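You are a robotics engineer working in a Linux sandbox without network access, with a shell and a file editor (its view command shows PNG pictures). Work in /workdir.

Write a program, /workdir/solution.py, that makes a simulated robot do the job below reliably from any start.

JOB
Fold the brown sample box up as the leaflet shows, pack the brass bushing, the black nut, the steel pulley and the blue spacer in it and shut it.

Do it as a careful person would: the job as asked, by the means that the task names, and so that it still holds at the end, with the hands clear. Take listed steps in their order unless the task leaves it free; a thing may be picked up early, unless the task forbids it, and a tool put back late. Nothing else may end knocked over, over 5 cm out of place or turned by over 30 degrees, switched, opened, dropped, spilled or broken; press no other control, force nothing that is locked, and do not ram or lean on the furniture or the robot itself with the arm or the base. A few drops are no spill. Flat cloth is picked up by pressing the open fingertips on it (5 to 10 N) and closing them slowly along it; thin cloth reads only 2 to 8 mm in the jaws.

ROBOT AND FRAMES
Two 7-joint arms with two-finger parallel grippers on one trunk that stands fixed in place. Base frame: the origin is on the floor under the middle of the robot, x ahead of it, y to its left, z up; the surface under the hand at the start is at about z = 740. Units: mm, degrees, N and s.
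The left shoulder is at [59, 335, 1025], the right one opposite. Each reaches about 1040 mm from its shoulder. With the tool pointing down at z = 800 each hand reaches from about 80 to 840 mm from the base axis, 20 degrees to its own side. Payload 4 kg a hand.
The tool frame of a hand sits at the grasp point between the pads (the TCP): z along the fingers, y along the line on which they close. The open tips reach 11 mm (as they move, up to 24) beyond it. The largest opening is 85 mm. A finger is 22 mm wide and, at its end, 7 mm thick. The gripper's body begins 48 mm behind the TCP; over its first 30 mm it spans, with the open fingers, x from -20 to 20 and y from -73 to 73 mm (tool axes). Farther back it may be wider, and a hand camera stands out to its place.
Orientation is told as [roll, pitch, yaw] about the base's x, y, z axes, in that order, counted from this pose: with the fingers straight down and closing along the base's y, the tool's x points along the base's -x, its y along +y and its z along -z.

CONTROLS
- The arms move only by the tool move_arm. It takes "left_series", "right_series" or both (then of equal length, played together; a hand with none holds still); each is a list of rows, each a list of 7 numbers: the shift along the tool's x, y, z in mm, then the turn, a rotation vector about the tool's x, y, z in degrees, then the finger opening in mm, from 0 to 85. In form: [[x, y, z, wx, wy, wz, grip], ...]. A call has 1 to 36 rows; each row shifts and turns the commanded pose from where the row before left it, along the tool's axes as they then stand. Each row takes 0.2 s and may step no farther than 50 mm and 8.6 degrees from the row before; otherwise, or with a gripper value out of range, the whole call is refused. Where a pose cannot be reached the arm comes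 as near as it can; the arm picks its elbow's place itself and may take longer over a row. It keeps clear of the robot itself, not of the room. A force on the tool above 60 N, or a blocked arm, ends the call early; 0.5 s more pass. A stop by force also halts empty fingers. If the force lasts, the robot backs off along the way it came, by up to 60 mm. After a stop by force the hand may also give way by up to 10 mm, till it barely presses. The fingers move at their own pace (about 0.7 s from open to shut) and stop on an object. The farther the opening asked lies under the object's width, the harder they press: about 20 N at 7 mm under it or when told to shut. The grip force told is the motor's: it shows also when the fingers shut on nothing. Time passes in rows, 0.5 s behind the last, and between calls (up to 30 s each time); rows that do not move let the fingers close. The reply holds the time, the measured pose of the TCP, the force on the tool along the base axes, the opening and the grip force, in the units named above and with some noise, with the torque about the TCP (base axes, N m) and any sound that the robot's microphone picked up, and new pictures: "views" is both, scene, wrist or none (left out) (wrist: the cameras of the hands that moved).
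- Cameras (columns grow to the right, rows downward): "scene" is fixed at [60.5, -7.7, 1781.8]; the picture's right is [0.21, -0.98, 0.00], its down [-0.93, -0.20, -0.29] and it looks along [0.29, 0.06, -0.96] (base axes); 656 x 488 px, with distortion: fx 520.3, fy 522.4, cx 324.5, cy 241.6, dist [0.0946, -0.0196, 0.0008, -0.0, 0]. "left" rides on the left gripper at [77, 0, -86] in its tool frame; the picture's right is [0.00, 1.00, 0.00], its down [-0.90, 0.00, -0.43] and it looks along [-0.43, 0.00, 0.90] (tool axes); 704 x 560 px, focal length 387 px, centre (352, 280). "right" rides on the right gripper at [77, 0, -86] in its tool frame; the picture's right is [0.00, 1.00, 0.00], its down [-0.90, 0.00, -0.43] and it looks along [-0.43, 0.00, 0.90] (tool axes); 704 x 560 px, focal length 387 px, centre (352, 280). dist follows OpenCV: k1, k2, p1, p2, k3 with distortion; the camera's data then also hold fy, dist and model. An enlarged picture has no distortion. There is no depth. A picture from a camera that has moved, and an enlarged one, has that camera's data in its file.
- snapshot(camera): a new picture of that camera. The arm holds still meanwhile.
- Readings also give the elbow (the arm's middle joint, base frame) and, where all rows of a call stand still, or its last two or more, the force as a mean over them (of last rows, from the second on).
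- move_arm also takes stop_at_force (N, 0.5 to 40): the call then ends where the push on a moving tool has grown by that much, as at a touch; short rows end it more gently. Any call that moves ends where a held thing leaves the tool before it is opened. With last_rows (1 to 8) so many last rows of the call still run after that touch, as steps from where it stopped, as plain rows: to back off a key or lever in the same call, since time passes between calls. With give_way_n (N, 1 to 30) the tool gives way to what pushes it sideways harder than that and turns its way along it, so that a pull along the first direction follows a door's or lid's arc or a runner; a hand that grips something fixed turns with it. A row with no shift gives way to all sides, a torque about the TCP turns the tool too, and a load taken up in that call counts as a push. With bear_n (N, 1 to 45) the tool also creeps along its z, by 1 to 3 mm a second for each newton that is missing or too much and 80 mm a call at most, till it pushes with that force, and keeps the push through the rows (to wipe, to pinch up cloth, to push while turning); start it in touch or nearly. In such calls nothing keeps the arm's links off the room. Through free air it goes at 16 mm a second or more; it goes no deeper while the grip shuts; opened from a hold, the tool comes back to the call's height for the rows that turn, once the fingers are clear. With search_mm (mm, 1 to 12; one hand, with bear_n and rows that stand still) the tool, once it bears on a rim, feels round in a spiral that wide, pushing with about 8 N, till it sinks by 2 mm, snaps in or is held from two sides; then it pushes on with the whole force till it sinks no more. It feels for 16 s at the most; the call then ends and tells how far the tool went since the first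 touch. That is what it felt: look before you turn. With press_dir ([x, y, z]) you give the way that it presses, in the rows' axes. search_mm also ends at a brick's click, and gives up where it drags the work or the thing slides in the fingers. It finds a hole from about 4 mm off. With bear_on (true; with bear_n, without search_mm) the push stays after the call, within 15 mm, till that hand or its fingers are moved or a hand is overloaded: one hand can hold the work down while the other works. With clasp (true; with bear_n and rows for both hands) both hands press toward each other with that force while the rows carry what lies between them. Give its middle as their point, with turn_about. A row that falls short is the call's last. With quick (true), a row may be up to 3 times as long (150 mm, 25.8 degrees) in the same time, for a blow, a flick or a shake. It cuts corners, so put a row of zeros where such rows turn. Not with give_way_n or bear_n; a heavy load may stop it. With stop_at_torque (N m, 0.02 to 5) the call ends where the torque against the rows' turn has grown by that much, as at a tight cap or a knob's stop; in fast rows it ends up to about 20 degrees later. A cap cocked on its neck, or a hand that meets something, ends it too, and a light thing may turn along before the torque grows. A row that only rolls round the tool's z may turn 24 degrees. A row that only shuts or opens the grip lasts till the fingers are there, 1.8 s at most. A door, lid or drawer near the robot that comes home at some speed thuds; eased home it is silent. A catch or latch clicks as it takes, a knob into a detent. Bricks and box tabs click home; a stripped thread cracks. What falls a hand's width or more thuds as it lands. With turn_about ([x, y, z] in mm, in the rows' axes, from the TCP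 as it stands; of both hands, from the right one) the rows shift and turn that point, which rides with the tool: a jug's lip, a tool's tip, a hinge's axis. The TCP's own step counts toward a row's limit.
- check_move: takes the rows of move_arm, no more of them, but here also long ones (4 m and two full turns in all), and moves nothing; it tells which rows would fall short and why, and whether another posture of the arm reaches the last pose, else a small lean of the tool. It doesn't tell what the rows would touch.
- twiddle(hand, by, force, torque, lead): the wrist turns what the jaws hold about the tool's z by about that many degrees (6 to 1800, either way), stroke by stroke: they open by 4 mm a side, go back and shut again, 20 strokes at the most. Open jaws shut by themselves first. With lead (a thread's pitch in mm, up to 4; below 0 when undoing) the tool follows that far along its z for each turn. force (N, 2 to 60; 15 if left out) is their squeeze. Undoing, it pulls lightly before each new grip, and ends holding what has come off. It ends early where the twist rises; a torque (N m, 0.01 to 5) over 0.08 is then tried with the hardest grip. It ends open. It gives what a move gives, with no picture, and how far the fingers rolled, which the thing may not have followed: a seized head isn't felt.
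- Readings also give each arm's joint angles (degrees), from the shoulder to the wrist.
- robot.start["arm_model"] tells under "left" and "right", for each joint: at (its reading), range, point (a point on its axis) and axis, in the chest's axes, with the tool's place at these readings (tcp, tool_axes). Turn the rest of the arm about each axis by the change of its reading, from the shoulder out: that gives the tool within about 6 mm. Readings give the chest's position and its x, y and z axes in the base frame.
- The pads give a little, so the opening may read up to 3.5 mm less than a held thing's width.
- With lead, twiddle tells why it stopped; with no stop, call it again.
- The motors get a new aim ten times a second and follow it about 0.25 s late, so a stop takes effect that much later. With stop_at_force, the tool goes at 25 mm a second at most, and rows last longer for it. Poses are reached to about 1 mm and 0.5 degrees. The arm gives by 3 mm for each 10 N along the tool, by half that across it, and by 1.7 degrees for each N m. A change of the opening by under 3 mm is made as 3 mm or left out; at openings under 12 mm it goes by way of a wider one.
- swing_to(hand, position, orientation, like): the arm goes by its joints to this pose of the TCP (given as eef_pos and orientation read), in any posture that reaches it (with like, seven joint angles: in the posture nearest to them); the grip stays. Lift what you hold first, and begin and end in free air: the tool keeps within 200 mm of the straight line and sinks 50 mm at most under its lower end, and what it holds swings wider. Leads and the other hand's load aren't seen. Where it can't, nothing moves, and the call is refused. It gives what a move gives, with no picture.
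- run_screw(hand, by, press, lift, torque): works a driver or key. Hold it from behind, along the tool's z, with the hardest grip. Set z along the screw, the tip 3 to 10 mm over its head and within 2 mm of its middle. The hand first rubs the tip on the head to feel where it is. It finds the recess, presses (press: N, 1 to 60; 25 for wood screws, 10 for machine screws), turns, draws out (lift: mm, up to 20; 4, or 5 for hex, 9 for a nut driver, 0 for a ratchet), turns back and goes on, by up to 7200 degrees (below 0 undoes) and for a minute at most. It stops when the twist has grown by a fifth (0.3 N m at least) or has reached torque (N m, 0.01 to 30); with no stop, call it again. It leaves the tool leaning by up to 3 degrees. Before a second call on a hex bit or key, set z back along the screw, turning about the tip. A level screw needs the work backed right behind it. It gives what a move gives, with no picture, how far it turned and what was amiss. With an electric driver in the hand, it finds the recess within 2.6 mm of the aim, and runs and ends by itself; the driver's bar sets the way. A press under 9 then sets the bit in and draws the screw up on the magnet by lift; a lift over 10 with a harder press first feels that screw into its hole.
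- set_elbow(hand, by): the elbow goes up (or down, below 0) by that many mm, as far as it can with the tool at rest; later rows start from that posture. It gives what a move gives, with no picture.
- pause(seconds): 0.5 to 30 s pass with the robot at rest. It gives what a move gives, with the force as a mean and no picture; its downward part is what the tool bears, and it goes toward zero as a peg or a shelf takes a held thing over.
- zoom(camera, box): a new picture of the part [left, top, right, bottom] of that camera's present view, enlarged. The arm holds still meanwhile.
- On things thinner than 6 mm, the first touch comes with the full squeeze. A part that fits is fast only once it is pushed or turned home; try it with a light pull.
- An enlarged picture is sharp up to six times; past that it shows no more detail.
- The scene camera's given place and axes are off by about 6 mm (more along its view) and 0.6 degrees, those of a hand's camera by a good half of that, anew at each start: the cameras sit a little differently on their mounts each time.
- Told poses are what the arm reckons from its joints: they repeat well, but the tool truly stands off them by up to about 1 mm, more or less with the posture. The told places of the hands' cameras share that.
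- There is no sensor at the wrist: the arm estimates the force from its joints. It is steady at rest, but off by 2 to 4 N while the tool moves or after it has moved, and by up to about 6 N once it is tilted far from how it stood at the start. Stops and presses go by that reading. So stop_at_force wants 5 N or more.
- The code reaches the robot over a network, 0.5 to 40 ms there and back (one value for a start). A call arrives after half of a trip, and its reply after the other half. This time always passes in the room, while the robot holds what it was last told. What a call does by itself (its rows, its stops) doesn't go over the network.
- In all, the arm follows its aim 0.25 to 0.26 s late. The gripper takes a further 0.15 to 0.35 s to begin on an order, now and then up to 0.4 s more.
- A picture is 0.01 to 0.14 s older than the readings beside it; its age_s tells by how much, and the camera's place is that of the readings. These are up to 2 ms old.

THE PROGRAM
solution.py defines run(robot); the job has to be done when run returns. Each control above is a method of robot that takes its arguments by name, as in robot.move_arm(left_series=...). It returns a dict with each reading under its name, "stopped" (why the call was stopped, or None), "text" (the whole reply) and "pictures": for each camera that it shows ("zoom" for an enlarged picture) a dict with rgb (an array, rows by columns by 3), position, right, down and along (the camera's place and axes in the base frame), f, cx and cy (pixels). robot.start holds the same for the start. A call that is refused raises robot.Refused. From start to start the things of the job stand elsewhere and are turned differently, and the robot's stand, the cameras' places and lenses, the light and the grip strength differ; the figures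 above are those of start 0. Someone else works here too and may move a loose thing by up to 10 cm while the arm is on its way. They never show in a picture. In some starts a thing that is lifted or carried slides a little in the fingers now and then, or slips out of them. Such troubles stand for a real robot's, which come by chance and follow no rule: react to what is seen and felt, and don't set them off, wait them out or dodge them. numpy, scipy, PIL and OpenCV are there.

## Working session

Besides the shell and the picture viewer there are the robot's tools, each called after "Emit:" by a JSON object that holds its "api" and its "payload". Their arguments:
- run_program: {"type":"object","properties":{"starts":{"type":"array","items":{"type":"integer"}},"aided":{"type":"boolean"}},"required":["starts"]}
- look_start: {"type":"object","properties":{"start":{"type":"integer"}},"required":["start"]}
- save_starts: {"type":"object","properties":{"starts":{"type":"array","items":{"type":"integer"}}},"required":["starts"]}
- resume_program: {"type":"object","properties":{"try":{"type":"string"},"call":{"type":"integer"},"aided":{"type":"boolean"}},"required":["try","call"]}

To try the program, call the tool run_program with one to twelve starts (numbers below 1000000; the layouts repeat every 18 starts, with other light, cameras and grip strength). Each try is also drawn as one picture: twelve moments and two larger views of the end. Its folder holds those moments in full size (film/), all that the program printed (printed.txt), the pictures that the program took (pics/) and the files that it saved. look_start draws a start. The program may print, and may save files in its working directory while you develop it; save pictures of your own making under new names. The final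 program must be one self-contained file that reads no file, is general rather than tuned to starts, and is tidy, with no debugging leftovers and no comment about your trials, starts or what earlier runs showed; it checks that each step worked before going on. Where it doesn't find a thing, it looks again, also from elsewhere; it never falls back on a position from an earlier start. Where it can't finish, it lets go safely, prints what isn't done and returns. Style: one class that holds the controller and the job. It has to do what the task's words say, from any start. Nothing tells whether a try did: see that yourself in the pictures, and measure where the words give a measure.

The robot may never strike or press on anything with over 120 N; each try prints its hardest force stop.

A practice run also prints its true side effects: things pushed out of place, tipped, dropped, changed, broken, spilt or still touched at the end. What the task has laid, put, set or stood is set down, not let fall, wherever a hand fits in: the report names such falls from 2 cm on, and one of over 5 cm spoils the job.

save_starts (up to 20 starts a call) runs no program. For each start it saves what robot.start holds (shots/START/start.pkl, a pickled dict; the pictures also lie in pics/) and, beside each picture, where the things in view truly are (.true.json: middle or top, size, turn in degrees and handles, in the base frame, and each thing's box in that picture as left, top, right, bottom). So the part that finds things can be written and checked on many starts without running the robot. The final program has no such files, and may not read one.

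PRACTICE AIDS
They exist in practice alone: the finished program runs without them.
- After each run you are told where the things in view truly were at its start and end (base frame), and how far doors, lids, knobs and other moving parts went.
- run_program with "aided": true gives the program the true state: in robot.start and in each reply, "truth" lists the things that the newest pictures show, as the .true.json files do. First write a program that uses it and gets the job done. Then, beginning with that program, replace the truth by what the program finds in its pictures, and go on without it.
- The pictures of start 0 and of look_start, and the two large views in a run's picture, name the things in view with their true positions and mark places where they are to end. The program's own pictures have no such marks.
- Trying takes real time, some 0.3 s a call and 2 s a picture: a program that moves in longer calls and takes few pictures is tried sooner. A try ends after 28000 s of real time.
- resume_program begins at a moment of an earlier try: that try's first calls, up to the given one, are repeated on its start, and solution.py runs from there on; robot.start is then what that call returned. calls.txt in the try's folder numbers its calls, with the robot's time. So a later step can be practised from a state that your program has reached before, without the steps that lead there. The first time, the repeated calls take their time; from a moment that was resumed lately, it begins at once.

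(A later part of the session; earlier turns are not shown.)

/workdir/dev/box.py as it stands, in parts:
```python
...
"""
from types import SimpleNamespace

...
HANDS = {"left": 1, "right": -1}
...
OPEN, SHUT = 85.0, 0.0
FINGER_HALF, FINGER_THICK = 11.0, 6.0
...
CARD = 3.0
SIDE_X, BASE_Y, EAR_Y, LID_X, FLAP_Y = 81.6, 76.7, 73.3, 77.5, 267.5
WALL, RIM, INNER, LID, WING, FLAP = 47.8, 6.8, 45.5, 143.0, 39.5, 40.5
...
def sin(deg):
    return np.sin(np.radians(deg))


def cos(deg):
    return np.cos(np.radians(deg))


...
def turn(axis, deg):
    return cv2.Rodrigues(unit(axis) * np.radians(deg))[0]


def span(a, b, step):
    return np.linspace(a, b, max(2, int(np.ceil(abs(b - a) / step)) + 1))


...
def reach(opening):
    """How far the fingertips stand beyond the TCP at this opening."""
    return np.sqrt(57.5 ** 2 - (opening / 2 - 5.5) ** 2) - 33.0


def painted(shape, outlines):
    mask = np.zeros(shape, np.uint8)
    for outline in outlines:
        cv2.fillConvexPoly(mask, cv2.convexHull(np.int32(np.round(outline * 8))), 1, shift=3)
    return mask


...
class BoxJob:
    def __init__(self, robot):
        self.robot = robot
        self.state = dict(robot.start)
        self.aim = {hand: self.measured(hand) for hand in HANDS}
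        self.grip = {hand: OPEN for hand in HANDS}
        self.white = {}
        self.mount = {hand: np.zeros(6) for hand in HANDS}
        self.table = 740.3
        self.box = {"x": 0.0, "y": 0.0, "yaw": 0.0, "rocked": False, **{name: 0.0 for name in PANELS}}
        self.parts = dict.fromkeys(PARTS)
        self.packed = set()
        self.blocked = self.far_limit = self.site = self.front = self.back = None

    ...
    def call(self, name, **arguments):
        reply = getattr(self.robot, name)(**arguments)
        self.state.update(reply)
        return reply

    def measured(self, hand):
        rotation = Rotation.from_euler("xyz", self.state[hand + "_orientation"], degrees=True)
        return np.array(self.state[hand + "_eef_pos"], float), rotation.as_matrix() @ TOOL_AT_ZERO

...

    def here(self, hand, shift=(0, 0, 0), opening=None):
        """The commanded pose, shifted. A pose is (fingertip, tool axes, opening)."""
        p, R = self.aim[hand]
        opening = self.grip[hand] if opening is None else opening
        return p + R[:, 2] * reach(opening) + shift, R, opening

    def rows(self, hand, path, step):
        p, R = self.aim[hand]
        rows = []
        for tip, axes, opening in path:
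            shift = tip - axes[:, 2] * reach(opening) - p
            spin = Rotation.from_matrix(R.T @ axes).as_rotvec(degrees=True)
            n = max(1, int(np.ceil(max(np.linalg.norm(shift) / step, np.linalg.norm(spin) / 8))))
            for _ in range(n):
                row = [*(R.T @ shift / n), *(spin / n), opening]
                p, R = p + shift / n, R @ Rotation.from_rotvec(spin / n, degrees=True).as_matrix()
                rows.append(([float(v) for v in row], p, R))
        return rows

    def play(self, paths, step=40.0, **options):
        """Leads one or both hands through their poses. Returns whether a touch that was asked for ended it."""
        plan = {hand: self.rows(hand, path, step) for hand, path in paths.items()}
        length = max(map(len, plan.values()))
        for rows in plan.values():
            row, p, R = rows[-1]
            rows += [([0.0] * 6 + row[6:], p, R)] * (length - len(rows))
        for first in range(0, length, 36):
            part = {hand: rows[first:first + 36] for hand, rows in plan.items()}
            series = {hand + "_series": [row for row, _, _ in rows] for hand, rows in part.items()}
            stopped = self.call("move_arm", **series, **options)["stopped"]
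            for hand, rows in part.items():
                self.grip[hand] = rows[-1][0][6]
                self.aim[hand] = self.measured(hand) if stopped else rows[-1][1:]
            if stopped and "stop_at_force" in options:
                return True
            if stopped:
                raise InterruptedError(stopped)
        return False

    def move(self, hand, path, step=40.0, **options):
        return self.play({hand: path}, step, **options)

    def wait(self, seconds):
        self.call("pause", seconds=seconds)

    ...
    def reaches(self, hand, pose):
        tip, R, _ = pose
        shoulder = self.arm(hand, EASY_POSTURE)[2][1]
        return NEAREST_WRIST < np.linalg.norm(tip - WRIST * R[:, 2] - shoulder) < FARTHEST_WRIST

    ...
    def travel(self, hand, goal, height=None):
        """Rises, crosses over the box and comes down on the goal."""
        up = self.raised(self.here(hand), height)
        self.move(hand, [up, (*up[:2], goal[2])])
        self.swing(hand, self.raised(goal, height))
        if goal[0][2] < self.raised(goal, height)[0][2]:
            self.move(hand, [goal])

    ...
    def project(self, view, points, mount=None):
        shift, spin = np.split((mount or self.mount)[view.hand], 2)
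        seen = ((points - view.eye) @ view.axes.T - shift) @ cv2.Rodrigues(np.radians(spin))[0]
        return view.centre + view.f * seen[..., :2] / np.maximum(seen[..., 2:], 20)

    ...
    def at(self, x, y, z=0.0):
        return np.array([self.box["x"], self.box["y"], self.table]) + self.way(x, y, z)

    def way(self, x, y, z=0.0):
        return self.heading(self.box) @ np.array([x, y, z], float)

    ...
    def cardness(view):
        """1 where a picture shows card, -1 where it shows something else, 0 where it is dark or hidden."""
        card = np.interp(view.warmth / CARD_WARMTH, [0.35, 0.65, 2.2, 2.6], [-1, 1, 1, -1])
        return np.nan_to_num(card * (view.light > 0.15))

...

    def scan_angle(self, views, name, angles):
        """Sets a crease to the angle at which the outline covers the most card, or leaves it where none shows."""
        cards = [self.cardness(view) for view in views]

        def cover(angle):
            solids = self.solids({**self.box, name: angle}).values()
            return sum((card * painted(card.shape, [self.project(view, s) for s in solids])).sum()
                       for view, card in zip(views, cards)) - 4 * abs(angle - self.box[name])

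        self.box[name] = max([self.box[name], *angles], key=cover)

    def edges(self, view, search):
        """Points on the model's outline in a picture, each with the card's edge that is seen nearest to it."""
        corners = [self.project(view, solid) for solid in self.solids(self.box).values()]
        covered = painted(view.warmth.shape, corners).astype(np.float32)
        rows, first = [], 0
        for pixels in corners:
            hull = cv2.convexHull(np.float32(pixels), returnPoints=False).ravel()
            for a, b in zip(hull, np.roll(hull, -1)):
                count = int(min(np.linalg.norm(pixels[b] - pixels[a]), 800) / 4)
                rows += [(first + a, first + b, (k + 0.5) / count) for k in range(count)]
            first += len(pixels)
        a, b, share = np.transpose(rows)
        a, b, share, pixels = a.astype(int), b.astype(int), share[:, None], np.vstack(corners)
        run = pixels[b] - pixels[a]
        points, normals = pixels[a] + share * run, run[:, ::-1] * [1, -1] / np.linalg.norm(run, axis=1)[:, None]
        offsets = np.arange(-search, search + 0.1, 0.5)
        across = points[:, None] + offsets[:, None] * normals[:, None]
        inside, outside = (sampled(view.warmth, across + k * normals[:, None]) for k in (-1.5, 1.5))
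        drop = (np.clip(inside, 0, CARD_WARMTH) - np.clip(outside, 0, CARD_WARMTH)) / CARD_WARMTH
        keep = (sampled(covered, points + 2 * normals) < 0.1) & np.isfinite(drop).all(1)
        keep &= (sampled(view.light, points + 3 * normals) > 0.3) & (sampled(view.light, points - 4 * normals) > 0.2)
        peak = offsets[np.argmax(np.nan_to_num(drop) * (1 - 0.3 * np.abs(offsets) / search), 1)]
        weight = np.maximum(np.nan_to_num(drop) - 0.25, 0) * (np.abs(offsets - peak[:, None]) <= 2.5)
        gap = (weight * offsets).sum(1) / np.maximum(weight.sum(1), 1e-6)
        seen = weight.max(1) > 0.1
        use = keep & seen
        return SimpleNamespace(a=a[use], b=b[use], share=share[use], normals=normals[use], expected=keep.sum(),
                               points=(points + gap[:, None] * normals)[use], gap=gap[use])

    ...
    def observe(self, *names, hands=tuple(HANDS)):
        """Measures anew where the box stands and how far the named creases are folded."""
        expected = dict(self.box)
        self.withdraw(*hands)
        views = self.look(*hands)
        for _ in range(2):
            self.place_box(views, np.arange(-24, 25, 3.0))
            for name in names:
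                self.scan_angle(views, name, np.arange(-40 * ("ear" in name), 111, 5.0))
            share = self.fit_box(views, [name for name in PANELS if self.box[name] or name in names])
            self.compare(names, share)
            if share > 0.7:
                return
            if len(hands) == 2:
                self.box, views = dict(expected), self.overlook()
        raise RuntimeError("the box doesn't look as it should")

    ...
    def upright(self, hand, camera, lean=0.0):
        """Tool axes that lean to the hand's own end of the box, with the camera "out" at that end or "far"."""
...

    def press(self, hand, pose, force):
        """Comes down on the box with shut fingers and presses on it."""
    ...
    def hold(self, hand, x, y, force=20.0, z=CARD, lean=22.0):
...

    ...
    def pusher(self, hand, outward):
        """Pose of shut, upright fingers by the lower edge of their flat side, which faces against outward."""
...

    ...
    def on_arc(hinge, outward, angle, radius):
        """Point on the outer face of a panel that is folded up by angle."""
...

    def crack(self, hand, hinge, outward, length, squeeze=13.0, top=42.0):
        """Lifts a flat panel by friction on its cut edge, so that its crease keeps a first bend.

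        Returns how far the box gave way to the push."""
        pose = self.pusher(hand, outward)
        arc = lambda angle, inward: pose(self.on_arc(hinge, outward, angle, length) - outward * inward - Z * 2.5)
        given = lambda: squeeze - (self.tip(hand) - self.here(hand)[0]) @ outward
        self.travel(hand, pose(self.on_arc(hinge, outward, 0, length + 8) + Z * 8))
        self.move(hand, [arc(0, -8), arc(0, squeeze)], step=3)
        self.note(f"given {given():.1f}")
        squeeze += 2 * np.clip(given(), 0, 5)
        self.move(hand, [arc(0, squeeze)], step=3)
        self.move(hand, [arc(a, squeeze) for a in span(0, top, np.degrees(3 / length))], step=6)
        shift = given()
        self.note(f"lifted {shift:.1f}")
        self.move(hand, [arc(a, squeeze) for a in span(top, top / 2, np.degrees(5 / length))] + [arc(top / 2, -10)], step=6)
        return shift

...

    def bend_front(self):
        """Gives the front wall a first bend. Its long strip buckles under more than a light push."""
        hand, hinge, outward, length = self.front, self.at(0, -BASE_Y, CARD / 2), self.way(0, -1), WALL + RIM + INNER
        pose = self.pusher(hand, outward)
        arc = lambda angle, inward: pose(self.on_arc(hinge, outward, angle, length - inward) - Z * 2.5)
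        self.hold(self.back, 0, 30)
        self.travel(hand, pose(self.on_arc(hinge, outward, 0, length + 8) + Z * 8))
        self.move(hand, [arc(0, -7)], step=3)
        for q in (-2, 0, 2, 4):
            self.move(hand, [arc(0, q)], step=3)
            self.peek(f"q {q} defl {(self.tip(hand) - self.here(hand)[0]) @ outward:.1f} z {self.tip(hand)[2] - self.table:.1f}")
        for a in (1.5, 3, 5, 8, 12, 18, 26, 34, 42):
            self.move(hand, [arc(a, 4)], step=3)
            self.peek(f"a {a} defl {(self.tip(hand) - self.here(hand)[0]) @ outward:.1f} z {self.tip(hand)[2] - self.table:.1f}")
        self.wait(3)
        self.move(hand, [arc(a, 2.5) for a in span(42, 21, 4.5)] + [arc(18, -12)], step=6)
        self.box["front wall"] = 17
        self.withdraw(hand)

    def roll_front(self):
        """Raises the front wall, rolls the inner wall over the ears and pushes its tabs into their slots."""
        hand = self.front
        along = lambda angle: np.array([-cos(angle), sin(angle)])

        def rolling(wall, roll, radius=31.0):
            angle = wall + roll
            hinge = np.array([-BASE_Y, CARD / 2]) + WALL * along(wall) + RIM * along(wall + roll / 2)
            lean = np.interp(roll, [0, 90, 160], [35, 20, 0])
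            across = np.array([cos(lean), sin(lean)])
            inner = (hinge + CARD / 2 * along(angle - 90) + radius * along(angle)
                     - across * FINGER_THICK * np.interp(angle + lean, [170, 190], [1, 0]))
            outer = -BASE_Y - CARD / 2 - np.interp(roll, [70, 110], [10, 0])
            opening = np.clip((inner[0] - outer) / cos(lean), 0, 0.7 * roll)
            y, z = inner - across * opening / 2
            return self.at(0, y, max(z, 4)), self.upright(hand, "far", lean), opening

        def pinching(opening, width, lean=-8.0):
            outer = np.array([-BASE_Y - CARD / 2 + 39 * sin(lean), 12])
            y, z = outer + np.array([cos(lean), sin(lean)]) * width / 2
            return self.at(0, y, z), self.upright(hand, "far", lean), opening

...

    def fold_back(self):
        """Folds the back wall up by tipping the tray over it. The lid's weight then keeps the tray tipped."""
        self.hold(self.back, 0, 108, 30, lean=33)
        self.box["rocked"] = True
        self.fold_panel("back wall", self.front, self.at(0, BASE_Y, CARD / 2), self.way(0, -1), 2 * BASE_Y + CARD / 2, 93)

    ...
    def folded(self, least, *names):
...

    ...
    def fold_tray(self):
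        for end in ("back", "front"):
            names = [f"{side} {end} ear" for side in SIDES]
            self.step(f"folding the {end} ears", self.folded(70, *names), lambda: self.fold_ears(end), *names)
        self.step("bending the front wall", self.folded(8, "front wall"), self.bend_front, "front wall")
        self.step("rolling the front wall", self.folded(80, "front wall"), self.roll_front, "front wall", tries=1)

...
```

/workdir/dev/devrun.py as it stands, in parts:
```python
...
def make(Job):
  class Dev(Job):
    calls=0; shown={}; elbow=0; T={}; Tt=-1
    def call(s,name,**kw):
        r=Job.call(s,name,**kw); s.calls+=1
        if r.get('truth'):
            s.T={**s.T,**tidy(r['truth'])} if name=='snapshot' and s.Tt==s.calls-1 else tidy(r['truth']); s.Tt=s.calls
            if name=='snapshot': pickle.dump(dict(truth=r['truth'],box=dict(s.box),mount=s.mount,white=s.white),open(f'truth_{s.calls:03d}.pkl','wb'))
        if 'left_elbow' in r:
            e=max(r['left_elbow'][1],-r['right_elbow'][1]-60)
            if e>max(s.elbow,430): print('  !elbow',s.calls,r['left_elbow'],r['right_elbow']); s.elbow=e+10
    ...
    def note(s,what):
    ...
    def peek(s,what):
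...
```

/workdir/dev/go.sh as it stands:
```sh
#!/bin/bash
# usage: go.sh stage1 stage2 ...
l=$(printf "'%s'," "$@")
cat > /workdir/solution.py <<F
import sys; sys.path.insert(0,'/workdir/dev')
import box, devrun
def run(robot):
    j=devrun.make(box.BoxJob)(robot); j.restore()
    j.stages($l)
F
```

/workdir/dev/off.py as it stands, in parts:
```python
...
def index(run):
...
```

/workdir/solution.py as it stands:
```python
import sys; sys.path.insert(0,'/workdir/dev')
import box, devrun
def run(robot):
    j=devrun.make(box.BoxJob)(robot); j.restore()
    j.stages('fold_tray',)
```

```bash
cd /workdir/dev; python - <<'E'
s=open('box.py').read()
a=s.index("    def rows(self, hand, path, step):"); b=s.index("    def move(self, hand, path")
s=s[:a]+'''    def rows(self, hand, path, step):
        """The rows that lead through the path, each with the pose that it reaches."""
        p, R = self.aim[hand]
        rows = []
        for tip, axes, opening in path:
            shift = tip - axes[:, 2] * reach(opening) - p
            spin = Rotation.from_matrix(R.T @ axes).as_rotvec(degrees=True)
            n = max(1, int(np.ceil(max(np.linalg.norm(shift) / step, np.linalg.norm(spin) / 8))))
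            for _ in range(n):
                row = [float(v) for v in (*(R.T @ shift / n), *(spin / n), opening)]
                p, R = p + shift / n, R @ Rotation.from_rotvec(spin / n, degrees=True).as_matrix()
                rows.append((row, (p + R[:, 2] * reach(opening), R, opening)))
        return rows

    def play(self, paths, step=40.0, **options):
        """Leads one or both hands through their poses. Returns whether a touch that was asked for ended it."""
        while any(paths.values()):
            plan = {hand: self.rows(hand, path or [self.here(hand)], step) for hand, path in paths.items()}
            count = min(36, *map(len, plan.values()))
            series = {hand + "_series": [row for row, _ in rows[:count]] for hand, rows in plan.items()}
            stopped = self.call("move_arm", **series, **options)["stopped"]
            where = re.search(r"row (\\d+)", stopped or "")
            count = int(where[1]) if where else count
            for hand, rows in plan.items():
                tip, R, self.grip[hand] = rows[count - 1][1]
                self.aim[hand] = self.measured(hand) if stopped else (tip - R[:, 2] * reach(self.grip[hand]), R)
            if stopped and "left the tool" not in stopped:
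                if "stop_at_force" in options:
                    return True
                raise InterruptedError(stopped)
            paths, step = {hand: [pose for _, pose in rows[count:]] for hand, rows in plan.items()}, 1.05 * step
        return False

'''+s[b:]
s=s.replace('from types import SimpleNamespace','import re\nfrom types import SimpleNamespace')
s=s.replace('''        self.state.update(reply)
        return reply''','''        self.state.update(reply)
        self.clicks += reply["text"].count("click")
        return reply''')
s=s.replace('''        self.packed = set()
''','''        self.clicks = 0
''')
a=s.index("    def scan_angle("); b=s.index("    def edges(")
s=s[:a]+'''    def scan_crease(self, views, name):
        """Sets a crease to the angle at which the outline covers the most card, or leaves it where none shows."""
        cards = [self.cardness(view) for view in views]
        options = [{name: angle} for angle in np.arange(-40 * ("ear" in name), 111, 5.0)]
        if name == "front wall":
            options = [{name: angle, "rim": curl, "inner wall": curl}
                       for angle in np.arange(0, 91, 7.5) for curl in (0, 10, 25, 40, 55, 90)]

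        def cover(option):
            solids = self.solids({**self.box, **option}).values()
            return sum((card * painted(card.shape, [self.project(view, s) for s in solids])).sum()
                       for view, card in zip(views, cards)) - sum(4 * abs(option[n] - self.box[n]) for n in option)

        self.box.update(max([{}, *options], key=cover))

'''+s[b:]
s=s.replace('''self.scan_angle(views, name, np.arange(-40 * ("ear" in name), 111, 5.0))''','''self.scan_crease(views, name)''')
a=s.index("    def bend_front("); b=s.index("    def fold_back(")
s=s[:a]+'''    def bend_front(self):
        """Gives the front wall a first bend. Its long strip buckles under more than a light push."""
        hand, hinge, outward, length = self.front, self.at(0, -BASE_Y, CARD / 2), self.way(0, -1), WALL + RIM + INNER
        pose = self.pusher(hand, outward)
        arc = lambda angle, inward: pose(self.on_arc(hinge, outward, angle, length - inward) - Z * 2.5)
        self.hold(self.back, 0, 30)
        self.travel(hand, pose(self.on_arc(hinge, outward, 0, length + 8) + Z * 8))
        self.move(hand, [arc(0, -7), arc(0, 2.5)], step=3)
        squeeze = 8 - self.deflection(hand) @ outward
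        self.note(f"squeeze {squeeze:.1f}")
        self.move(hand, [arc(0, squeeze)])
        self.move(hand, [arc(a, squeeze + (a / 19) ** 2) for a in (1.5, 3, *span(5, 42, 3.5))])
        self.peek(f"lifted {self.deflection(hand) @ outward:.1f}")
        self.wait(5)
        self.move(hand, [arc(a, squeeze) for a in span(42, 21, 4.5)] + [arc(18, -12)], step=6)
        self.box.update({"front wall": 10, "rim": 10, "inner wall": 5})

    def rolling(self, wall, roll, radius=31.0):
        """One finger on the inner wall, rolled over by roll, and the other one backing the front wall."""
        along = lambda angle: np.array([-cos(angle), sin(angle)])
        angle, lean = wall + roll, np.interp(roll, [0, 90, 160], [35, 20, 0])
        hinge = np.array([-BASE_Y, CARD / 2]) + WALL * along(wall) + RIM * along(wall + roll / 2)
        across = np.array([cos(lean), sin(lean)])
        inner = (hinge + CARD / 2 * along(angle - 90) + radius * along(angle)
                 - across * FINGER_THICK * np.interp(angle + lean, [170, 190], [1, 0]))
        outer = -BASE_Y - CARD / 2 - np.interp(roll, [70, 110], [10, 0])
        opening = np.clip((inner[0] - outer) / cos(lean), 0, 0.7 * roll)
        y, z = inner - across * opening / 2
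        return self.at(0, y, max(z, 4)), self.upright(self.front, "far", lean), opening

    def raise_front(self):
        """Brings the front wall upright, from wherever it rests. Returns how far the inner wall is then rolled."""
        hand, hinge = self.front, self.at(0, -BASE_Y, CARD / 2)
        if self.box["rim"] + self.box["inner wall"] < 60:
            self.travel(hand, self.rolling(0, 0, 62))
            self.move(hand, [self.rolling(0, 0, 40)] + [self.rolling(a, 0) for a in span(6, 90, 4)], step=6)
            return 0
        tip, R, opening = self.rolling(88, 100)
        swings = [turn(np.cross(Z, self.way(0, -1)), 88 - a) for a in span(np.clip(self.box["front wall"] - 10, 35, 80), 88, 4)]
        path = [(hinge + swing @ (tip - hinge), swing @ R, opening) for swing in swings]
        self.travel(hand, (path[0][0] - 45 * path[0][1][:, 2], *path[0][1:]))
        self.move(hand, path, step=8)
        return 100

    def roll_front(self):
        """Rolls the inner wall over the ears, pinches it upright and draws its tabs down into their slots."""
        hand, lean = self.front, -8.0

        def pinching(opening, width, height=12.0):
            outer = np.array([-BASE_Y - CARD / 2 + (51 - height) * sin(lean), height])
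            y, z = outer + np.array([cos(lean), sin(lean)]) * width / 2
            return self.at(0, y, z), self.upright(hand, "far", lean), opening

        self.hold(self.back, 0, 30)
        rolled = self.raise_front()
        self.box.update({"front wall": 90, "rim": 90, "inner wall": 90})
        self.move(hand, [self.rolling(np.interp(r, [45, 80, 120, 150], [90, 88, 88, 90]), r) for r in span(rolled, 155, 4)], step=10)
        self.peek("rolled")
        self.move(hand, [pinching(31.5, 31.5)], step=3)
        for opening, width in ((25.5, 25.5), (20.5, 20.5), (15.5, 15.5), (3, 15.5)):
            self.move(hand, [pinching(opening, width)] * 3, step=3)
        self.peek("pinched")
        for _ in range(3):
            self.move(hand, [self.here(hand, Z * -2.5)], step=3)
            self.peek(f"drag z {self.tip(hand)[2] - self.table:.1f} w {self.state[hand + '_width']}")
        self.move(hand, [self.here(hand, opening=30)] * 4)
        self.peek("open")
        self.move(hand, [self.here(hand, Z * 80, 30)])
        R = self.upright(hand, "out", 20)
        self.press(hand, (self.at(0, -75, 51) - R[:, 0] * FINGER_HALF, R, SHUT), 14)

'''+s[b:]
s=s.replace('''    def here(self, hand, shift''','''    def deflection(self, hand):
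        """How far the work keeps the fingertips from where they are told to be: about 0.6 mm for each N."""
        return self.tip(hand) - self.here(hand)[0]

    def here(self, hand, shift''')
s=s.replace("given = lambda: squeeze - (self.tip(hand) - self.here(hand)[0]) @ outward","given = lambda: squeeze - self.deflection(hand) @ outward")
open('box.py','w').write(s)
d=open('devrun.py').read()
d=d.replace("calls=0; shown={}","calls=0; clicks=0; shown={}")
open('devrun.py','w').write(d)
E
grep -n "withdraw(hand)" box.py; sed -n '/def observe/,/def confirm/p' box.py
```

```text
820:        self.withdraw(hand)
847:        self.withdraw(hand)
    def observe(self, *names, hands=tuple(HANDS)):
        """Measures anew where the box stands and how far the named creases are folded."""
        expected = dict(self.box)
        self.withdraw(*hands)
        views = self.look(*hands)
        for _ in range(2):
            self.place_box(views, np.arange(-24, 25, 3.0))
            for name in names:
                self.scan_crease(views, name)
            share = self.fit_box(views, [name for name in PANELS if self.box[name] or name in names])
            self.compare(names, share)
            if share > 0.7:
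                return
            if len(hands) == 2:
                self.box, views = dict(expected), self.overlook()
        raise RuntimeError("the box doesn't look as it should")

    def confirm(self, hand):
```

Emit:
{"api": "resume_program", "payload": {"try": "051_start3", "call": 300, "aided": true}}

```text
start 3: the program ran to its end; ended at 662 s after 40 calls; force stops 0; side effects: none; picture: runs/052_start3/film.png
truly, at the start (base frame, mm): brown sample box middle [385.0, 141.0, 741.0], turned 5.0 degrees; brass bushing middle [518.0, 502.0, 750.0], turned -176.0 degrees; brown sample box inside top [385.0, 143.0, 743.0], turned 5.0 degrees; black nut middle [575.0, 376.0, 748.0], turned -138.0 degrees; steel pulley middle [382.0, -255.0, 749.0], turned 53.0 degrees; blue spacer middle [620.0, 88.0, 749.0], turned -141.0 degrees; brown sample box inner wall middle [397.0, -14.0, 741.0], turned to 0.0 degrees (shut 90.0, open 0.0); brown sample box wall top middle [395.0, 13.0, 741.0], turned to -0.0 degrees (shut 90.0, open 0.0); brown sample box right front ear middle [498.0, 47.0, 741.0], turned to -0.0 degrees (shut 90.0, open 0.0); brown sample box front wall middle [393.0, 40.0, 741.0], turned to -0.0 degrees (shut 90.0, open 0.0); brown sample box right lid wing middle [464.0, 347.0, 741.0], turned to 0.0 degrees (shut 90.0, open 0.0); brown sample box lid flap middle [362.0, 427.0, 741.0], turned to 0.0 degrees (shut 90.0, open 0.0); brown sample box lid middle [369.0, 336.0, 741.0], turned to 0.0 degrees (shut 90.0, open 0.0); brown sample box left front ear middle [288.0, 30.0, 741.0], turned to -0.0 degrees (shut 90.0, open 0.0); brown sample box right back ear middle [482.0, 249.0, 741.0], turned to 0.0 degrees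 (shut 90.0, open 0.0); brown sample box right side middle [490.0, 149.0, 741.0], turned to -0.0 degrees (shut 90.0, open 0.0)
truly, at the end (base frame, mm): brown sample box middle [445.0, -31.0, 741.0], turned 0.0 degrees; brass bushing middle [518.0, 502.0, 750.0], turned -176.0 degrees; brown sample box inside top [445.0, -29.0, 743.0], turned 0.0 degrees; black nut middle [575.0, 376.0, 748.0], turned -138.0 degrees; steel pulley middle [380.0, -324.0, 749.0], turned 52.0 degrees; blue spacer middle [641.0, -68.0, 749.0], turned -141.0 degrees; brown sample box wall top middle [444.0, -105.0, 791.0], turned to 70.4 degrees (shut 90.0, open 0.0); brown sample box left front ear middle [392.0, -104.0, 766.0], turned to 89.6 degrees (shut 90.0, open 0.0); brown sample box inner wall middle [444.0, -100.0, 768.0], turned to 106.0 degrees (shut 90.0, open 0.0); brown sample box front wall middle [444.0, -108.0, 766.0], turned to 89.6 degrees (shut 90.0, open 0.0); brown sample box right front ear middle [496.0, -105.0, 765.0], turned to 89.6 degrees (shut 90.0, open 0.0); brown sample box lid flap middle [446.0, 256.0, 742.0], turned to 0.4 degrees (shut 90.0, open 0.0); brown sample box left side middle [363.0, -30.0, 766.0], turned to 89.9 degrees (shut 90.0, open 0.0); brown sample box left lid wing middle [351.0, 169.0, 742.0], turned to 0.7 degrees (shut 90.0, open 0.0); brown sample box lid middle [446.0, 165.0, 742.0], turned to -0.0 degrees (shut 90.0, open 0.0); brown sample box right side middle [526.0, -31.0, 766.0], turned to 90.5 degrees (shut 90.0, open 0.0)
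truly, parts that move: brown sample box inner wall turns from 90 (shut) to 0 (open) degrees: 0 at the start, -1.6 to 109.3 on the way, 106 at the end; brown sample box wall top turns from 90 (shut) to 0 (open) degrees: -0 at the start, -0 to 98.4 on the way, 70.4 at the end; brown sample box right front ear turns from 90 (shut) to 0 (open) degrees: -0 at the start, -0 to 93.2 on the way, 89.6 at the end; brown sample box front wall turns from 90 (shut) to 0 (open) degrees: -0 at the start, -0 to 90.6 on the way, 89.6 at the end; brown sample box right lid wing turns from 90 (shut) to 0 (open) degrees: 0 at the start, 0 to 0 on the way, 0 at the end; brown sample box lid flap turns from 90 (shut) to 0 (open) degrees: 0 at the start, 0 to 0.5 on the way, 0.4 at the end; brown sample box lid turns from 90 (shut) to 0 (open) degrees: 0 at the start, -0.1 to 0 on the way, -0 at the end; brown sample box left front ear turns from 90 (shut) to 0 (open) degrees: -0 at the start, -0 to 93.8 on the way, 89.6 at the end
== rolling the front wall @300 t=586
306 press 11.9 tip -2.2: err[-0.3  1.7 -0. ] l[-3  5 20]
307 confirm 0.99 0.4: err[-0.2  2.  -0.1] l[-3  5 20]
  !313 stopped in row 4 (right hand): the held thing left the tool; the commanded pose is now the
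314 rolled: rim=97 iw=49 fw=90 lfe=92 rs=90 ls=90 err[-0.1  1.7 -0. ] 
320 pinched: iw=109 rim=71 rfe=90 lfe=90 err[-1.1  2.1  0.1] r[ 0 -1  6]
322 drag z 12.3 w 13.3: err[-1.1  1.7 -0. ] r[-1 -2  7]
324 drag z 12.2 w 13.3: err[-1.1  1.7 -0. ] r[-3 -2 17]
326 drag z 12.1 w 13.3: iw=108 rim=72 err[-1.1  1.7 -0. ] r[-5 -3 20]
328 open: rim=70 err[-1.1  2.1  0.1] 
334 press 6.1 tip 0.1: err[-1.1  2.1  0.1] r[-1  0 12]
340 seen 0.99 fw:91/90: iw=106 err[-0.1  1.5  0.1] 
== end @340 t=662
real 175
```

```bash
cd /workdir/dev; python - <<'E'
s=open('box.py').read()
a=s.index("    def play(self, paths"); b=s.index("    def move(self, hand, path")
s=s[:a]+'''    def play(self, paths, step=40.0, **options):
        """Leads one or both hands through their poses. Returns whether a touch that was asked for ended it."""
        while any(paths.values()):
            plan = {hand: self.rows(hand, path, step) for hand, path in paths.items() if path}
            count = min(36, *map(len, plan.values()))
            series = {hand + "_series": [row for row, _ in rows[:count]] for hand, rows in plan.items()}
            stopped = self.call("move_arm", **series, **options)["stopped"]
            where = re.search(r"row (\\d+)", stopped or "")
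            count = int(where[1]) if where else count
            for hand, rows in plan.items():
                tip, R, self.grip[hand] = rows[count - 1][1]
                self.aim[hand] = tip - R[:, 2] * reach(self.grip[hand]), R
            paths, step = {hand: [pose for _, pose in rows[count:]] for hand, rows in plan.items()}, 1.05 * step
            if stopped:
                paths = {hand: paths.get(hand) or [self.here(hand)] for hand in HANDS}
                self.aim = {hand: self.measured(hand) for hand in HANDS}
            if stopped and "left the tool" not in stopped:
                if "stop_at_force" in options:
                    return True
                raise InterruptedError(stopped)
        return False

'''+s[b:]
a=s.index("    def roll_front("); b=s.index("    def fold_back(")
s=s[:a]+'''    def roll_front(self):
        """Rolls the inner wall over the ears and pinches it upright, at last so slowly that its tabs find their slots."""
        hand = self.front

        def pinching(opening, lean=-8.0):
            outer = np.array([-BASE_Y - CARD / 2 + 1, 51]) + 39 * np.array([sin(lean), -cos(lean)])
            y, z = outer + np.array([cos(lean), sin(lean)]) * opening / 2
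            return self.at(0, y, z), self.upright(hand, "far", lean), opening

        self.hold(self.back, 0, 30)
        rolled = self.raise_front()
        self.box.update({"front wall": 90, "rim": 90, "inner wall": 90})
        self.move(hand, [self.rolling(np.interp(r, [45, 80, 120, 150], [90, 88, 88, 90]), r) for r in span(rolled, 155, 4)], step=10)
        self.peek("rolled")
        self.move(hand, [pinching(opening) for opening in (32, 26, 21.5, 17.5) for _ in range(3)], step=3)
        self.peek("pinched")
        for lean in range(-9, -16, -1):
            self.move(hand, [pinching(17.5, a) for a in span(lean + 0.75, lean, 0.25)])
            self.peek(f"lean {lean} w {self.state[hand + '_width']} {self.state[hand + '_gripper_force']}")
        self.move(hand, [pinching(17.5, a) for a in span(-15, -8, 0.5)])
        self.peek("back")
        self.move(hand, [self.here(hand, opening=30)] * 4)
        self.peek("open")
        self.move(hand, [self.here(hand, Z * 80, 30)])
        R = self.upright(hand, "out", 20)
        self.press(hand, (self.at(0, -72, 51) - R[:, 0] * FINGER_HALF, R, SHUT), 14)

'''+s[b:]
open('box.py','w').write(s)
E
```

```text
(no output)
```

Emit:
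{"api": "resume_program", "payload": {"try": "051_start3", "call": 300, "aided": true}}

```text
start 3: the program ran to its end; ended at 676 s after 51 calls; force stops 0; side effects: none; picture: runs/053_start3/film.png
truly, at the start (base frame, mm): brown sample box middle [385.0, 141.0, 741.0], turned 5.0 degrees; brass bushing middle [518.0, 502.0, 750.0], turned -176.0 degrees; brown sample box inside top [385.0, 143.0, 743.0], turned 5.0 degrees; black nut middle [575.0, 376.0, 748.0], turned -138.0 degrees; steel pulley middle [382.0, -255.0, 749.0], turned 53.0 degrees; blue spacer middle [620.0, 88.0, 749.0], turned -141.0 degrees; brown sample box inner wall middle [397.0, -14.0, 741.0], turned to 0.0 degrees (shut 90.0, open 0.0); brown sample box wall top middle [395.0, 13.0, 741.0], turned to -0.0 degrees (shut 90.0, open 0.0); brown sample box right front ear middle [498.0, 47.0, 741.0], turned to -0.0 degrees (shut 90.0, open 0.0); brown sample box front wall middle [393.0, 40.0, 741.0], turned to -0.0 degrees (shut 90.0, open 0.0); brown sample box right lid wing middle [464.0, 347.0, 741.0], turned to 0.0 degrees (shut 90.0, open 0.0); brown sample box lid flap middle [362.0, 427.0, 741.0], turned to 0.0 degrees (shut 90.0, open 0.0); brown sample box lid middle [369.0, 336.0, 741.0], turned to 0.0 degrees (shut 90.0, open 0.0); brown sample box left front ear middle [288.0, 30.0, 741.0], turned to -0.0 degrees (shut 90.0, open 0.0); brown sample box right back ear middle [482.0, 249.0, 741.0], turned to 0.0 degrees (shut 90.0, open 0.0); brown sample box right side middle [490.0, 149.0, 741.0], turned to -0.0 degrees (shut 90.0, open 0.0)
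truly, at the end (base frame, mm): brown sample box middle [444.0, -39.0, 742.0], turned 0.0 degrees; brass bushing middle [518.0, 502.0, 750.0], turned -176.0 degrees; brown sample box inside top [444.0, -37.0, 743.0], turned 0.0 degrees; black nut middle [575.0, 376.0, 748.0], turned -138.0 degrees; steel pulley middle [380.0, -324.0, 749.0], turned 52.0 degrees; blue spacer middle [641.0, -68.0, 749.0], turned -141.0 degrees; brown sample box wall top middle [444.0, -112.0, 790.0], turned to 80.6 degrees (shut 90.0, open 0.0); brown sample box left front ear middle [391.0, -112.0, 766.0], turned to 89.6 degrees (shut 90.0, open 0.0); brown sample box front wall middle [444.0, -116.0, 766.0], turned to 89.5 degrees (shut 90.0, open 0.0); brown sample box inner wall middle [444.0, -109.0, 767.0], turned to 98.5 degrees (shut 90.0, open 0.0); brown sample box right front ear middle [496.0, -113.0, 765.0], turned to 89.6 degrees (shut 90.0, open 0.0); brown sample box left side middle [362.0, -38.0, 766.0], turned to 89.6 degrees (shut 90.0, open 0.0); brown sample box lid flap middle [446.0, 248.0, 742.0], turned to 0.4 degrees (shut 90.0, open 0.0); brown sample box left lid wing middle [350.0, 161.0, 742.0], turned to 0.7 degrees (shut 90.0, open 0.0); brown sample box lid middle [445.0, 157.0, 741.0], turned to 0.0 degrees (shut 90.0, open 0.0); brown sample box right side middle [525.0, -39.0, 766.0], turned to 90.3 degrees (shut 90.0, open 0.0)
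truly, parts that move: brown sample box inner wall turns from 90 (shut) to 0 (open) degrees: 0 at the start, 0 to 102.5 on the way, 98.5 at the end; brown sample box wall top turns from 90 (shut) to 0 (open) degrees: -0 at the start, -0 to 97.8 on the way, 80.6 at the end; brown sample box right front ear turns from 90 (shut) to 0 (open) degrees: -0 at the start, -0 to 93 on the way, 89.6 at the end; brown sample box front wall turns from 90 (shut) to 0 (open) degrees: -0 at the start, -0 to 90.6 on the way, 89.5 at the end; brown sample box right lid wing turns from 90 (shut) to 0 (open) degrees: 0 at the start, 0 to 0 on the way, 0 at the end; brown sample box lid flap turns from 90 (shut) to 0 (open) degrees: 0 at the start, 0 to 0.4 on the way, 0.4 at the end; brown sample box lid turns from 90 (shut) to 0 (open) degrees: 0 at the start, -0.2 to 0 on the way, 0 at the end; brown sample box left front ear turns from 90 (shut) to 0 (open) degrees: -0 at the start, -0 to 93.7 on the way, 89.6 at the end
== rolling the front wall @300 t=586
306 press 12.1 tip -2.0: err[-0.3  1.7 -0. ] l[-3  4 19]
307 confirm 0.99 0.5: err[-0.1  2.  -0.1] l[-3  4 19]
  !312 stopped in row 36 (right hand): the held thing left the tool; the commanded pose is now th
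  !313 stopped in row 2 (right hand): the held thing left the tool; the commanded pose is now the
316 rolled: rim=97 iw=45 fw=91 lfe=91 rs=91 ls=90 err[-0.5  5.7  0.2] l[-3  5 20] r[-2 -7 11]
318 pinched: rim=76 iw=91 err[-0.5  5.7  0.2] l[-3  5 20] r[ 0 -5 11]
320 lean -9 w 21.1 16.3: err[-0.5  5.7  0.2] l[-3  5 20] r[ 0 -5 10]
322 lean -10 w 21.5 17.0: err[-0.9  5.7  0.2] l[-3  5 21] r[ 0 -4  9]
324 lean -11 w 21.8 18.9: err[-0.9  5.7  0.2] l[-3  5 20] r[-2 -4  8]
326 lean -12 w 21.8 19.6: iw=92 err[-0.9  5.7  0.2] l[-3  5 21] r[-2 -2  7]
328 lean -13 w 22.6 20.5: err[-0.9  5.7  0.2] l[-3  5 20] r[-2 -3  8]
330 lean -14 w 20.4 12.7: rim=70 iw=102 err[-0.9  5.7  0.2] l[-3  4 20] r[ 0 -2 10]
332 lean -15 w 20.7 14.2: err[-0.9  5.7  0.2] l[-3  5 20] r[-1 -2  9]
  !333 stopped in row 15 (right hand): the held thing left the tool; the commanded pose is now th
335 back: rim=76 rfe=90 err[-0.9  4.3  0.3] l[-2  6 21] r[ 1 -4  5]
337 open: rim=78 lfe=90 err[-0.9  4.3  0.3] l[-2  6 21]
  !344  heard: click, click
345 press 16.3 tip -13.5: rim=81 iw=98 err[-1.3  5.1  0.2] l[-1  4 21] r[-1  5  6]
351 seen 1.00 fw:91/90: err[-0.4  1.7  0. ] 
== end @351 t=676
real 201
```

```bash
cd /workdir/dev; python - <<'E'
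s=open('box.py').read()
a=s.index("            if stopped:\n                paths = {hand: paths.get"); b=s.index("    def move(self, hand, path")
s=s[:a]+'''            if stopped:
                idle = {hand: [self.here(hand)] for hand in HANDS if hand not in plan}
                self.aim = {hand: self.measured(hand) for hand in HANDS}
                if "left the tool" in stopped or "stop_at_force" in options:
                    self.play(idle, 6)
                else:
                    raise InterruptedError(stopped)
                if "left the tool" not in stopped:
                    return True
        return False

'''+s[b:]
a=s.index("    def roll_front("); b=s.index("    def fold_back(")
s=s[:a]+'''    def pinching(self, opening, lean, height):
        """The outer finger against the top of the front wall and the inner one's tip at this height."""
        width = max(opening, 8 - 39 * sin(lean))
        z = height - width * sin(lean)
        outer = np.array([-BASE_Y - CARD / 2 + (51 - z) * sin(lean) / cos(lean), z])
        y, z = outer + np.array([cos(lean), sin(lean)]) * width / 2
        return self.at(0, y, z), self.upright(self.front, "far", lean), opening

    def roll_front(self):
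        """Rolls the inner wall over the ears and pinches it upright. Let off slowly, its tabs sink into their slots."""
        hand = self.front
        self.hold(self.back, 0, 30, 28)
        rolled = self.raise_front()
        self.box.update({"front wall": 90, "rim": 90, "inner wall": 90})
        self.move(hand, [self.rolling(np.interp(r, [45, 80, 120, 150], [90, 88, 88, 90]), r) for r in span(rolled, 155, 4)], step=10)
        self.peek("rolled")
        for stage in ((32, -8, 8), (26, -8, 10), (21.5, -10, 12), (17.5, -14, 14), (12.5, -14, 15), (15.5, -14, 13)):
            self.move(hand, [self.pinching(*stage)] * 3, step=3)
            self.peek(f"{stage} w {self.state[hand + '_width']} {self.state[hand + '_gripper_force']}")
        for k in range(4):
            self.move(hand, [self.pinching(15.5, -14 + 8 * t, 13 - 4 * t) for t in span(k / 4, (k + 1) / 4, 0.05)])
            self.peek(f"let {k} w {self.state[hand + '_width']} {self.state[hand + '_gripper_force']}")
        self.move(hand, [self.here(hand, opening=30)] * 4 + [self.here(hand, Z * 80, 30)])
        self.peek("open")
        self.press(hand, (self.at(0, -73, 52), self.upright(hand, "out"), SHUT), 18)

'''+s[b:]
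open('box.py','w').write(s)
E
```

```text
(no output)
```

Emit:
{"api": "resume_program", "payload": {"try": "051_start3", "call": 300, "aided": true}}

```text
start 3: the program ran to its end; ended at 673 s after 48 calls; force stops 0; side effects: none; picture: runs/054_start3/film.png
truly, at the start (base frame, mm): brown sample box middle [385.0, 141.0, 741.0], turned 5.0 degrees; brass bushing middle [518.0, 502.0, 750.0], turned -176.0 degrees; brown sample box inside top [385.0, 143.0, 743.0], turned 5.0 degrees; black nut middle [575.0, 376.0, 748.0], turned -138.0 degrees; steel pulley middle [382.0, -255.0, 749.0], turned 53.0 degrees; blue spacer middle [620.0, 88.0, 749.0], turned -141.0 degrees; brown sample box inner wall middle [397.0, -14.0, 741.0], turned to 0.0 degrees (shut 90.0, open 0.0); brown sample box wall top middle [395.0, 13.0, 741.0], turned to -0.0 degrees (shut 90.0, open 0.0); brown sample box right front ear middle [498.0, 47.0, 741.0], turned to -0.0 degrees (shut 90.0, open 0.0); brown sample box front wall middle [393.0, 40.0, 741.0], turned to -0.0 degrees (shut 90.0, open 0.0); brown sample box right lid wing middle [464.0, 347.0, 741.0], turned to 0.0 degrees (shut 90.0, open 0.0); brown sample box lid flap middle [362.0, 427.0, 741.0], turned to 0.0 degrees (shut 90.0, open 0.0); brown sample box lid middle [369.0, 336.0, 741.0], turned to 0.0 degrees (shut 90.0, open 0.0); brown sample box left front ear middle [288.0, 30.0, 741.0], turned to -0.0 degrees (shut 90.0, open 0.0); brown sample box right back ear middle [482.0, 249.0, 741.0], turned to 0.0 degrees (shut 90.0, open 0.0); brown sample box right side middle [490.0, 149.0, 741.0], turned to -0.0 degrees (shut 90.0, open 0.0)
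truly, at the end (base frame, mm): brown sample box middle [445.0, -32.0, 741.0], turned -1.0 degrees; brass bushing middle [518.0, 502.0, 750.0], turned -176.0 degrees; brown sample box inside top [445.0, -30.0, 743.0], turned -1.0 degrees; black nut middle [575.0, 376.0, 748.0], turned -138.0 degrees; steel pulley middle [380.0, -324.0, 749.0], turned 52.0 degrees; blue spacer middle [641.0, -68.0, 749.0], turned -141.0 degrees; brown sample box wall top middle [445.0, -105.0, 790.0], turned to 87.4 degrees (shut 90.0, open 0.0); brown sample box left front ear middle [392.0, -104.0, 766.0], turned to 89.6 degrees (shut 90.0, open 0.0); brown sample box front wall middle [444.0, -108.0, 766.0], turned to 89.4 degrees (shut 90.0, open 0.0); brown sample box inner wall middle [445.0, -101.0, 766.0], turned to 91.7 degrees (shut 90.0, open 0.0); brown sample box right front ear middle [497.0, -106.0, 765.0], turned to 89.6 degrees (shut 90.0, open 0.0); brown sample box lid flap middle [449.0, 256.0, 742.0], turned to 0.4 degrees (shut 90.0, open 0.0); brown sample box left side middle [364.0, -31.0, 766.0], turned to 89.7 degrees (shut 90.0, open 0.0); brown sample box left lid wing middle [352.0, 169.0, 742.0], turned to 0.7 degrees (shut 90.0, open 0.0); brown sample box lid middle [448.0, 165.0, 742.0], turned to -0.2 degrees (shut 90.0, open 0.0); brown sample box right side middle [527.0, -33.0, 766.0], turned to 90.5 degrees (shut 90.0, open 0.0)
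truly, parts that move: brown sample box inner wall turns from 90 (shut) to 0 (open) degrees: 0 at the start, 0 to 110.2 on the way, 91.7 at the end; brown sample box wall top turns from 90 (shut) to 0 (open) degrees: -0 at the start, -0 to 98.4 on the way, 87.4 at the end; brown sample box right front ear turns from 90 (shut) to 0 (open) degrees: -0 at the start, -0 to 93.2 on the way, 89.6 at the end; brown sample box front wall turns from 90 (shut) to 0 (open) degrees: -0 at the start, -0 to 90.6 on the way, 89.4 at the end; brown sample box right lid wing turns from 90 (shut) to 0 (open) degrees: 0 at the start, 0 to 0 on the way, 0 at the end; brown sample box lid flap turns from 90 (shut) to 0 (open) degrees: 0 at the start, 0 to 0.4 on the way, 0.4 at the end; brown sample box lid turns from 90 (shut) to 0 (open) degrees: 0 at the start, -0.3 to 0 on the way, -0.2 at the end; brown sample box left front ear turns from 90 (shut) to 0 (open) degrees: -0 at the start, -0 to 93.7 on the way, 89.6 at the end
== rolling the front wall @300 t=586
306 press 16.2 tip -2.0: err[-0.3  1.7 -0. ] l[-5  7 28]
307 confirm 0.99 0.6: err[-0.   2.  -0.1] l[-5  7 28]
314 rolled: rim=98 iw=46 fw=91 ls=91 rs=90 err[-1.1  2.5  0.1] l[-4  6 27] r[-3 -2 12]
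316 (32, -8, 8) w 32.9 3.3: iw=54 lfe=92 err[-1.1  2.5  0.1] l[-4  6 27] r[1 0 7]
318 (26, -8, 10) w 28.5 8.4: iw=65 rim=93 err[-1.1  2.5  0.1] l[-4  5 27] r[1 3 3]
320 (21.5, -10, 12) w 22.9 6.0: iw=92 rim=76 err[-1.3  2.7  0.1] l[-4  4 26]
322 (17.5, -14, 14) w 19.2 7.3: iw=107 rim=68 err[-1.3  2.7  0.1] l[-4  4 26]
324 (12.5, -14, 15) w 15.9 13.6: iw=110 lfe=90 rfe=90 err[-1.3  2.9  0.2] l[-4  4 27] r[ 4 -2 -2]
326 (15.5, -14, 13) w 16.3 3.6: rim=77 iw=104 err[-1.3  2.9  0.2] l[-4  4 26]
  !327  heard: click, click
328 let 0 w 16.3 2.9: rim=79 iw=100 err[-1.5  2.9  0.3] l[-4  4 26]
330 let 1 w 15.5 1.7: err[-1.5  2.9  0.3] l[-4  3 26]
332 let 2 w 15.5 1.6: err[-1.5  2.9  0.3] l[-4  4 26]
334 let 3 w 15.5 1.3: err[-1.5  2.9  0.3] l[-4  4 27]
336 open: err[-1.5  2.9  0.3] l[-4  3 26]
342 press 10.3 tip -2.0: rim=86 iw=93 err[-1.9  3.1  0.3] l[-3  3 26] r[-6  0 19]
348 seen 1.00 fw:90/89: err[-0.1  2.3  0.2] 
== end @348 t=673
real 202
```

```bash
cd /workdir/dev; python - <<'E'
s=open('box.py').read()
a=s.index('        self.peek("rolled")'); b=s.index("        self.press(hand, (self.at(0, -73, 52)")
s=s[:a]+'''        stages = (32, -8, 8), (26, -8, 10), (21.5, -10, 12), (17.5, -14, 14), (12.5, -14, 15), (15.5, -14, 13)
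        self.move(hand, [self.pinching(*stage) for stage in stages for _ in range(5)], step=3)
        self.move(hand, [self.pinching(15.5, -14 + 6 * t, 13 - 4 * t) for t in span(0, 1, 0.06)])
        self.peek("let off")
        self.move(hand, [self.here(hand, opening=30)] * 4 + [self.here(hand, Z * 80, 30)])
'''+s[b:]
s=s.replace('''self.step("rolling the front wall", self.folded(80, "front wall"), self.roll_front, "front wall", tries=1)''','''self.step("locking the front wall", lambda: self.clicks and self.box["front wall"] > 80, self.roll_front, "front wall")''')
open('box.py','w').write(s)
E
./go.sh fold_lid
```

```text
(no output)
```

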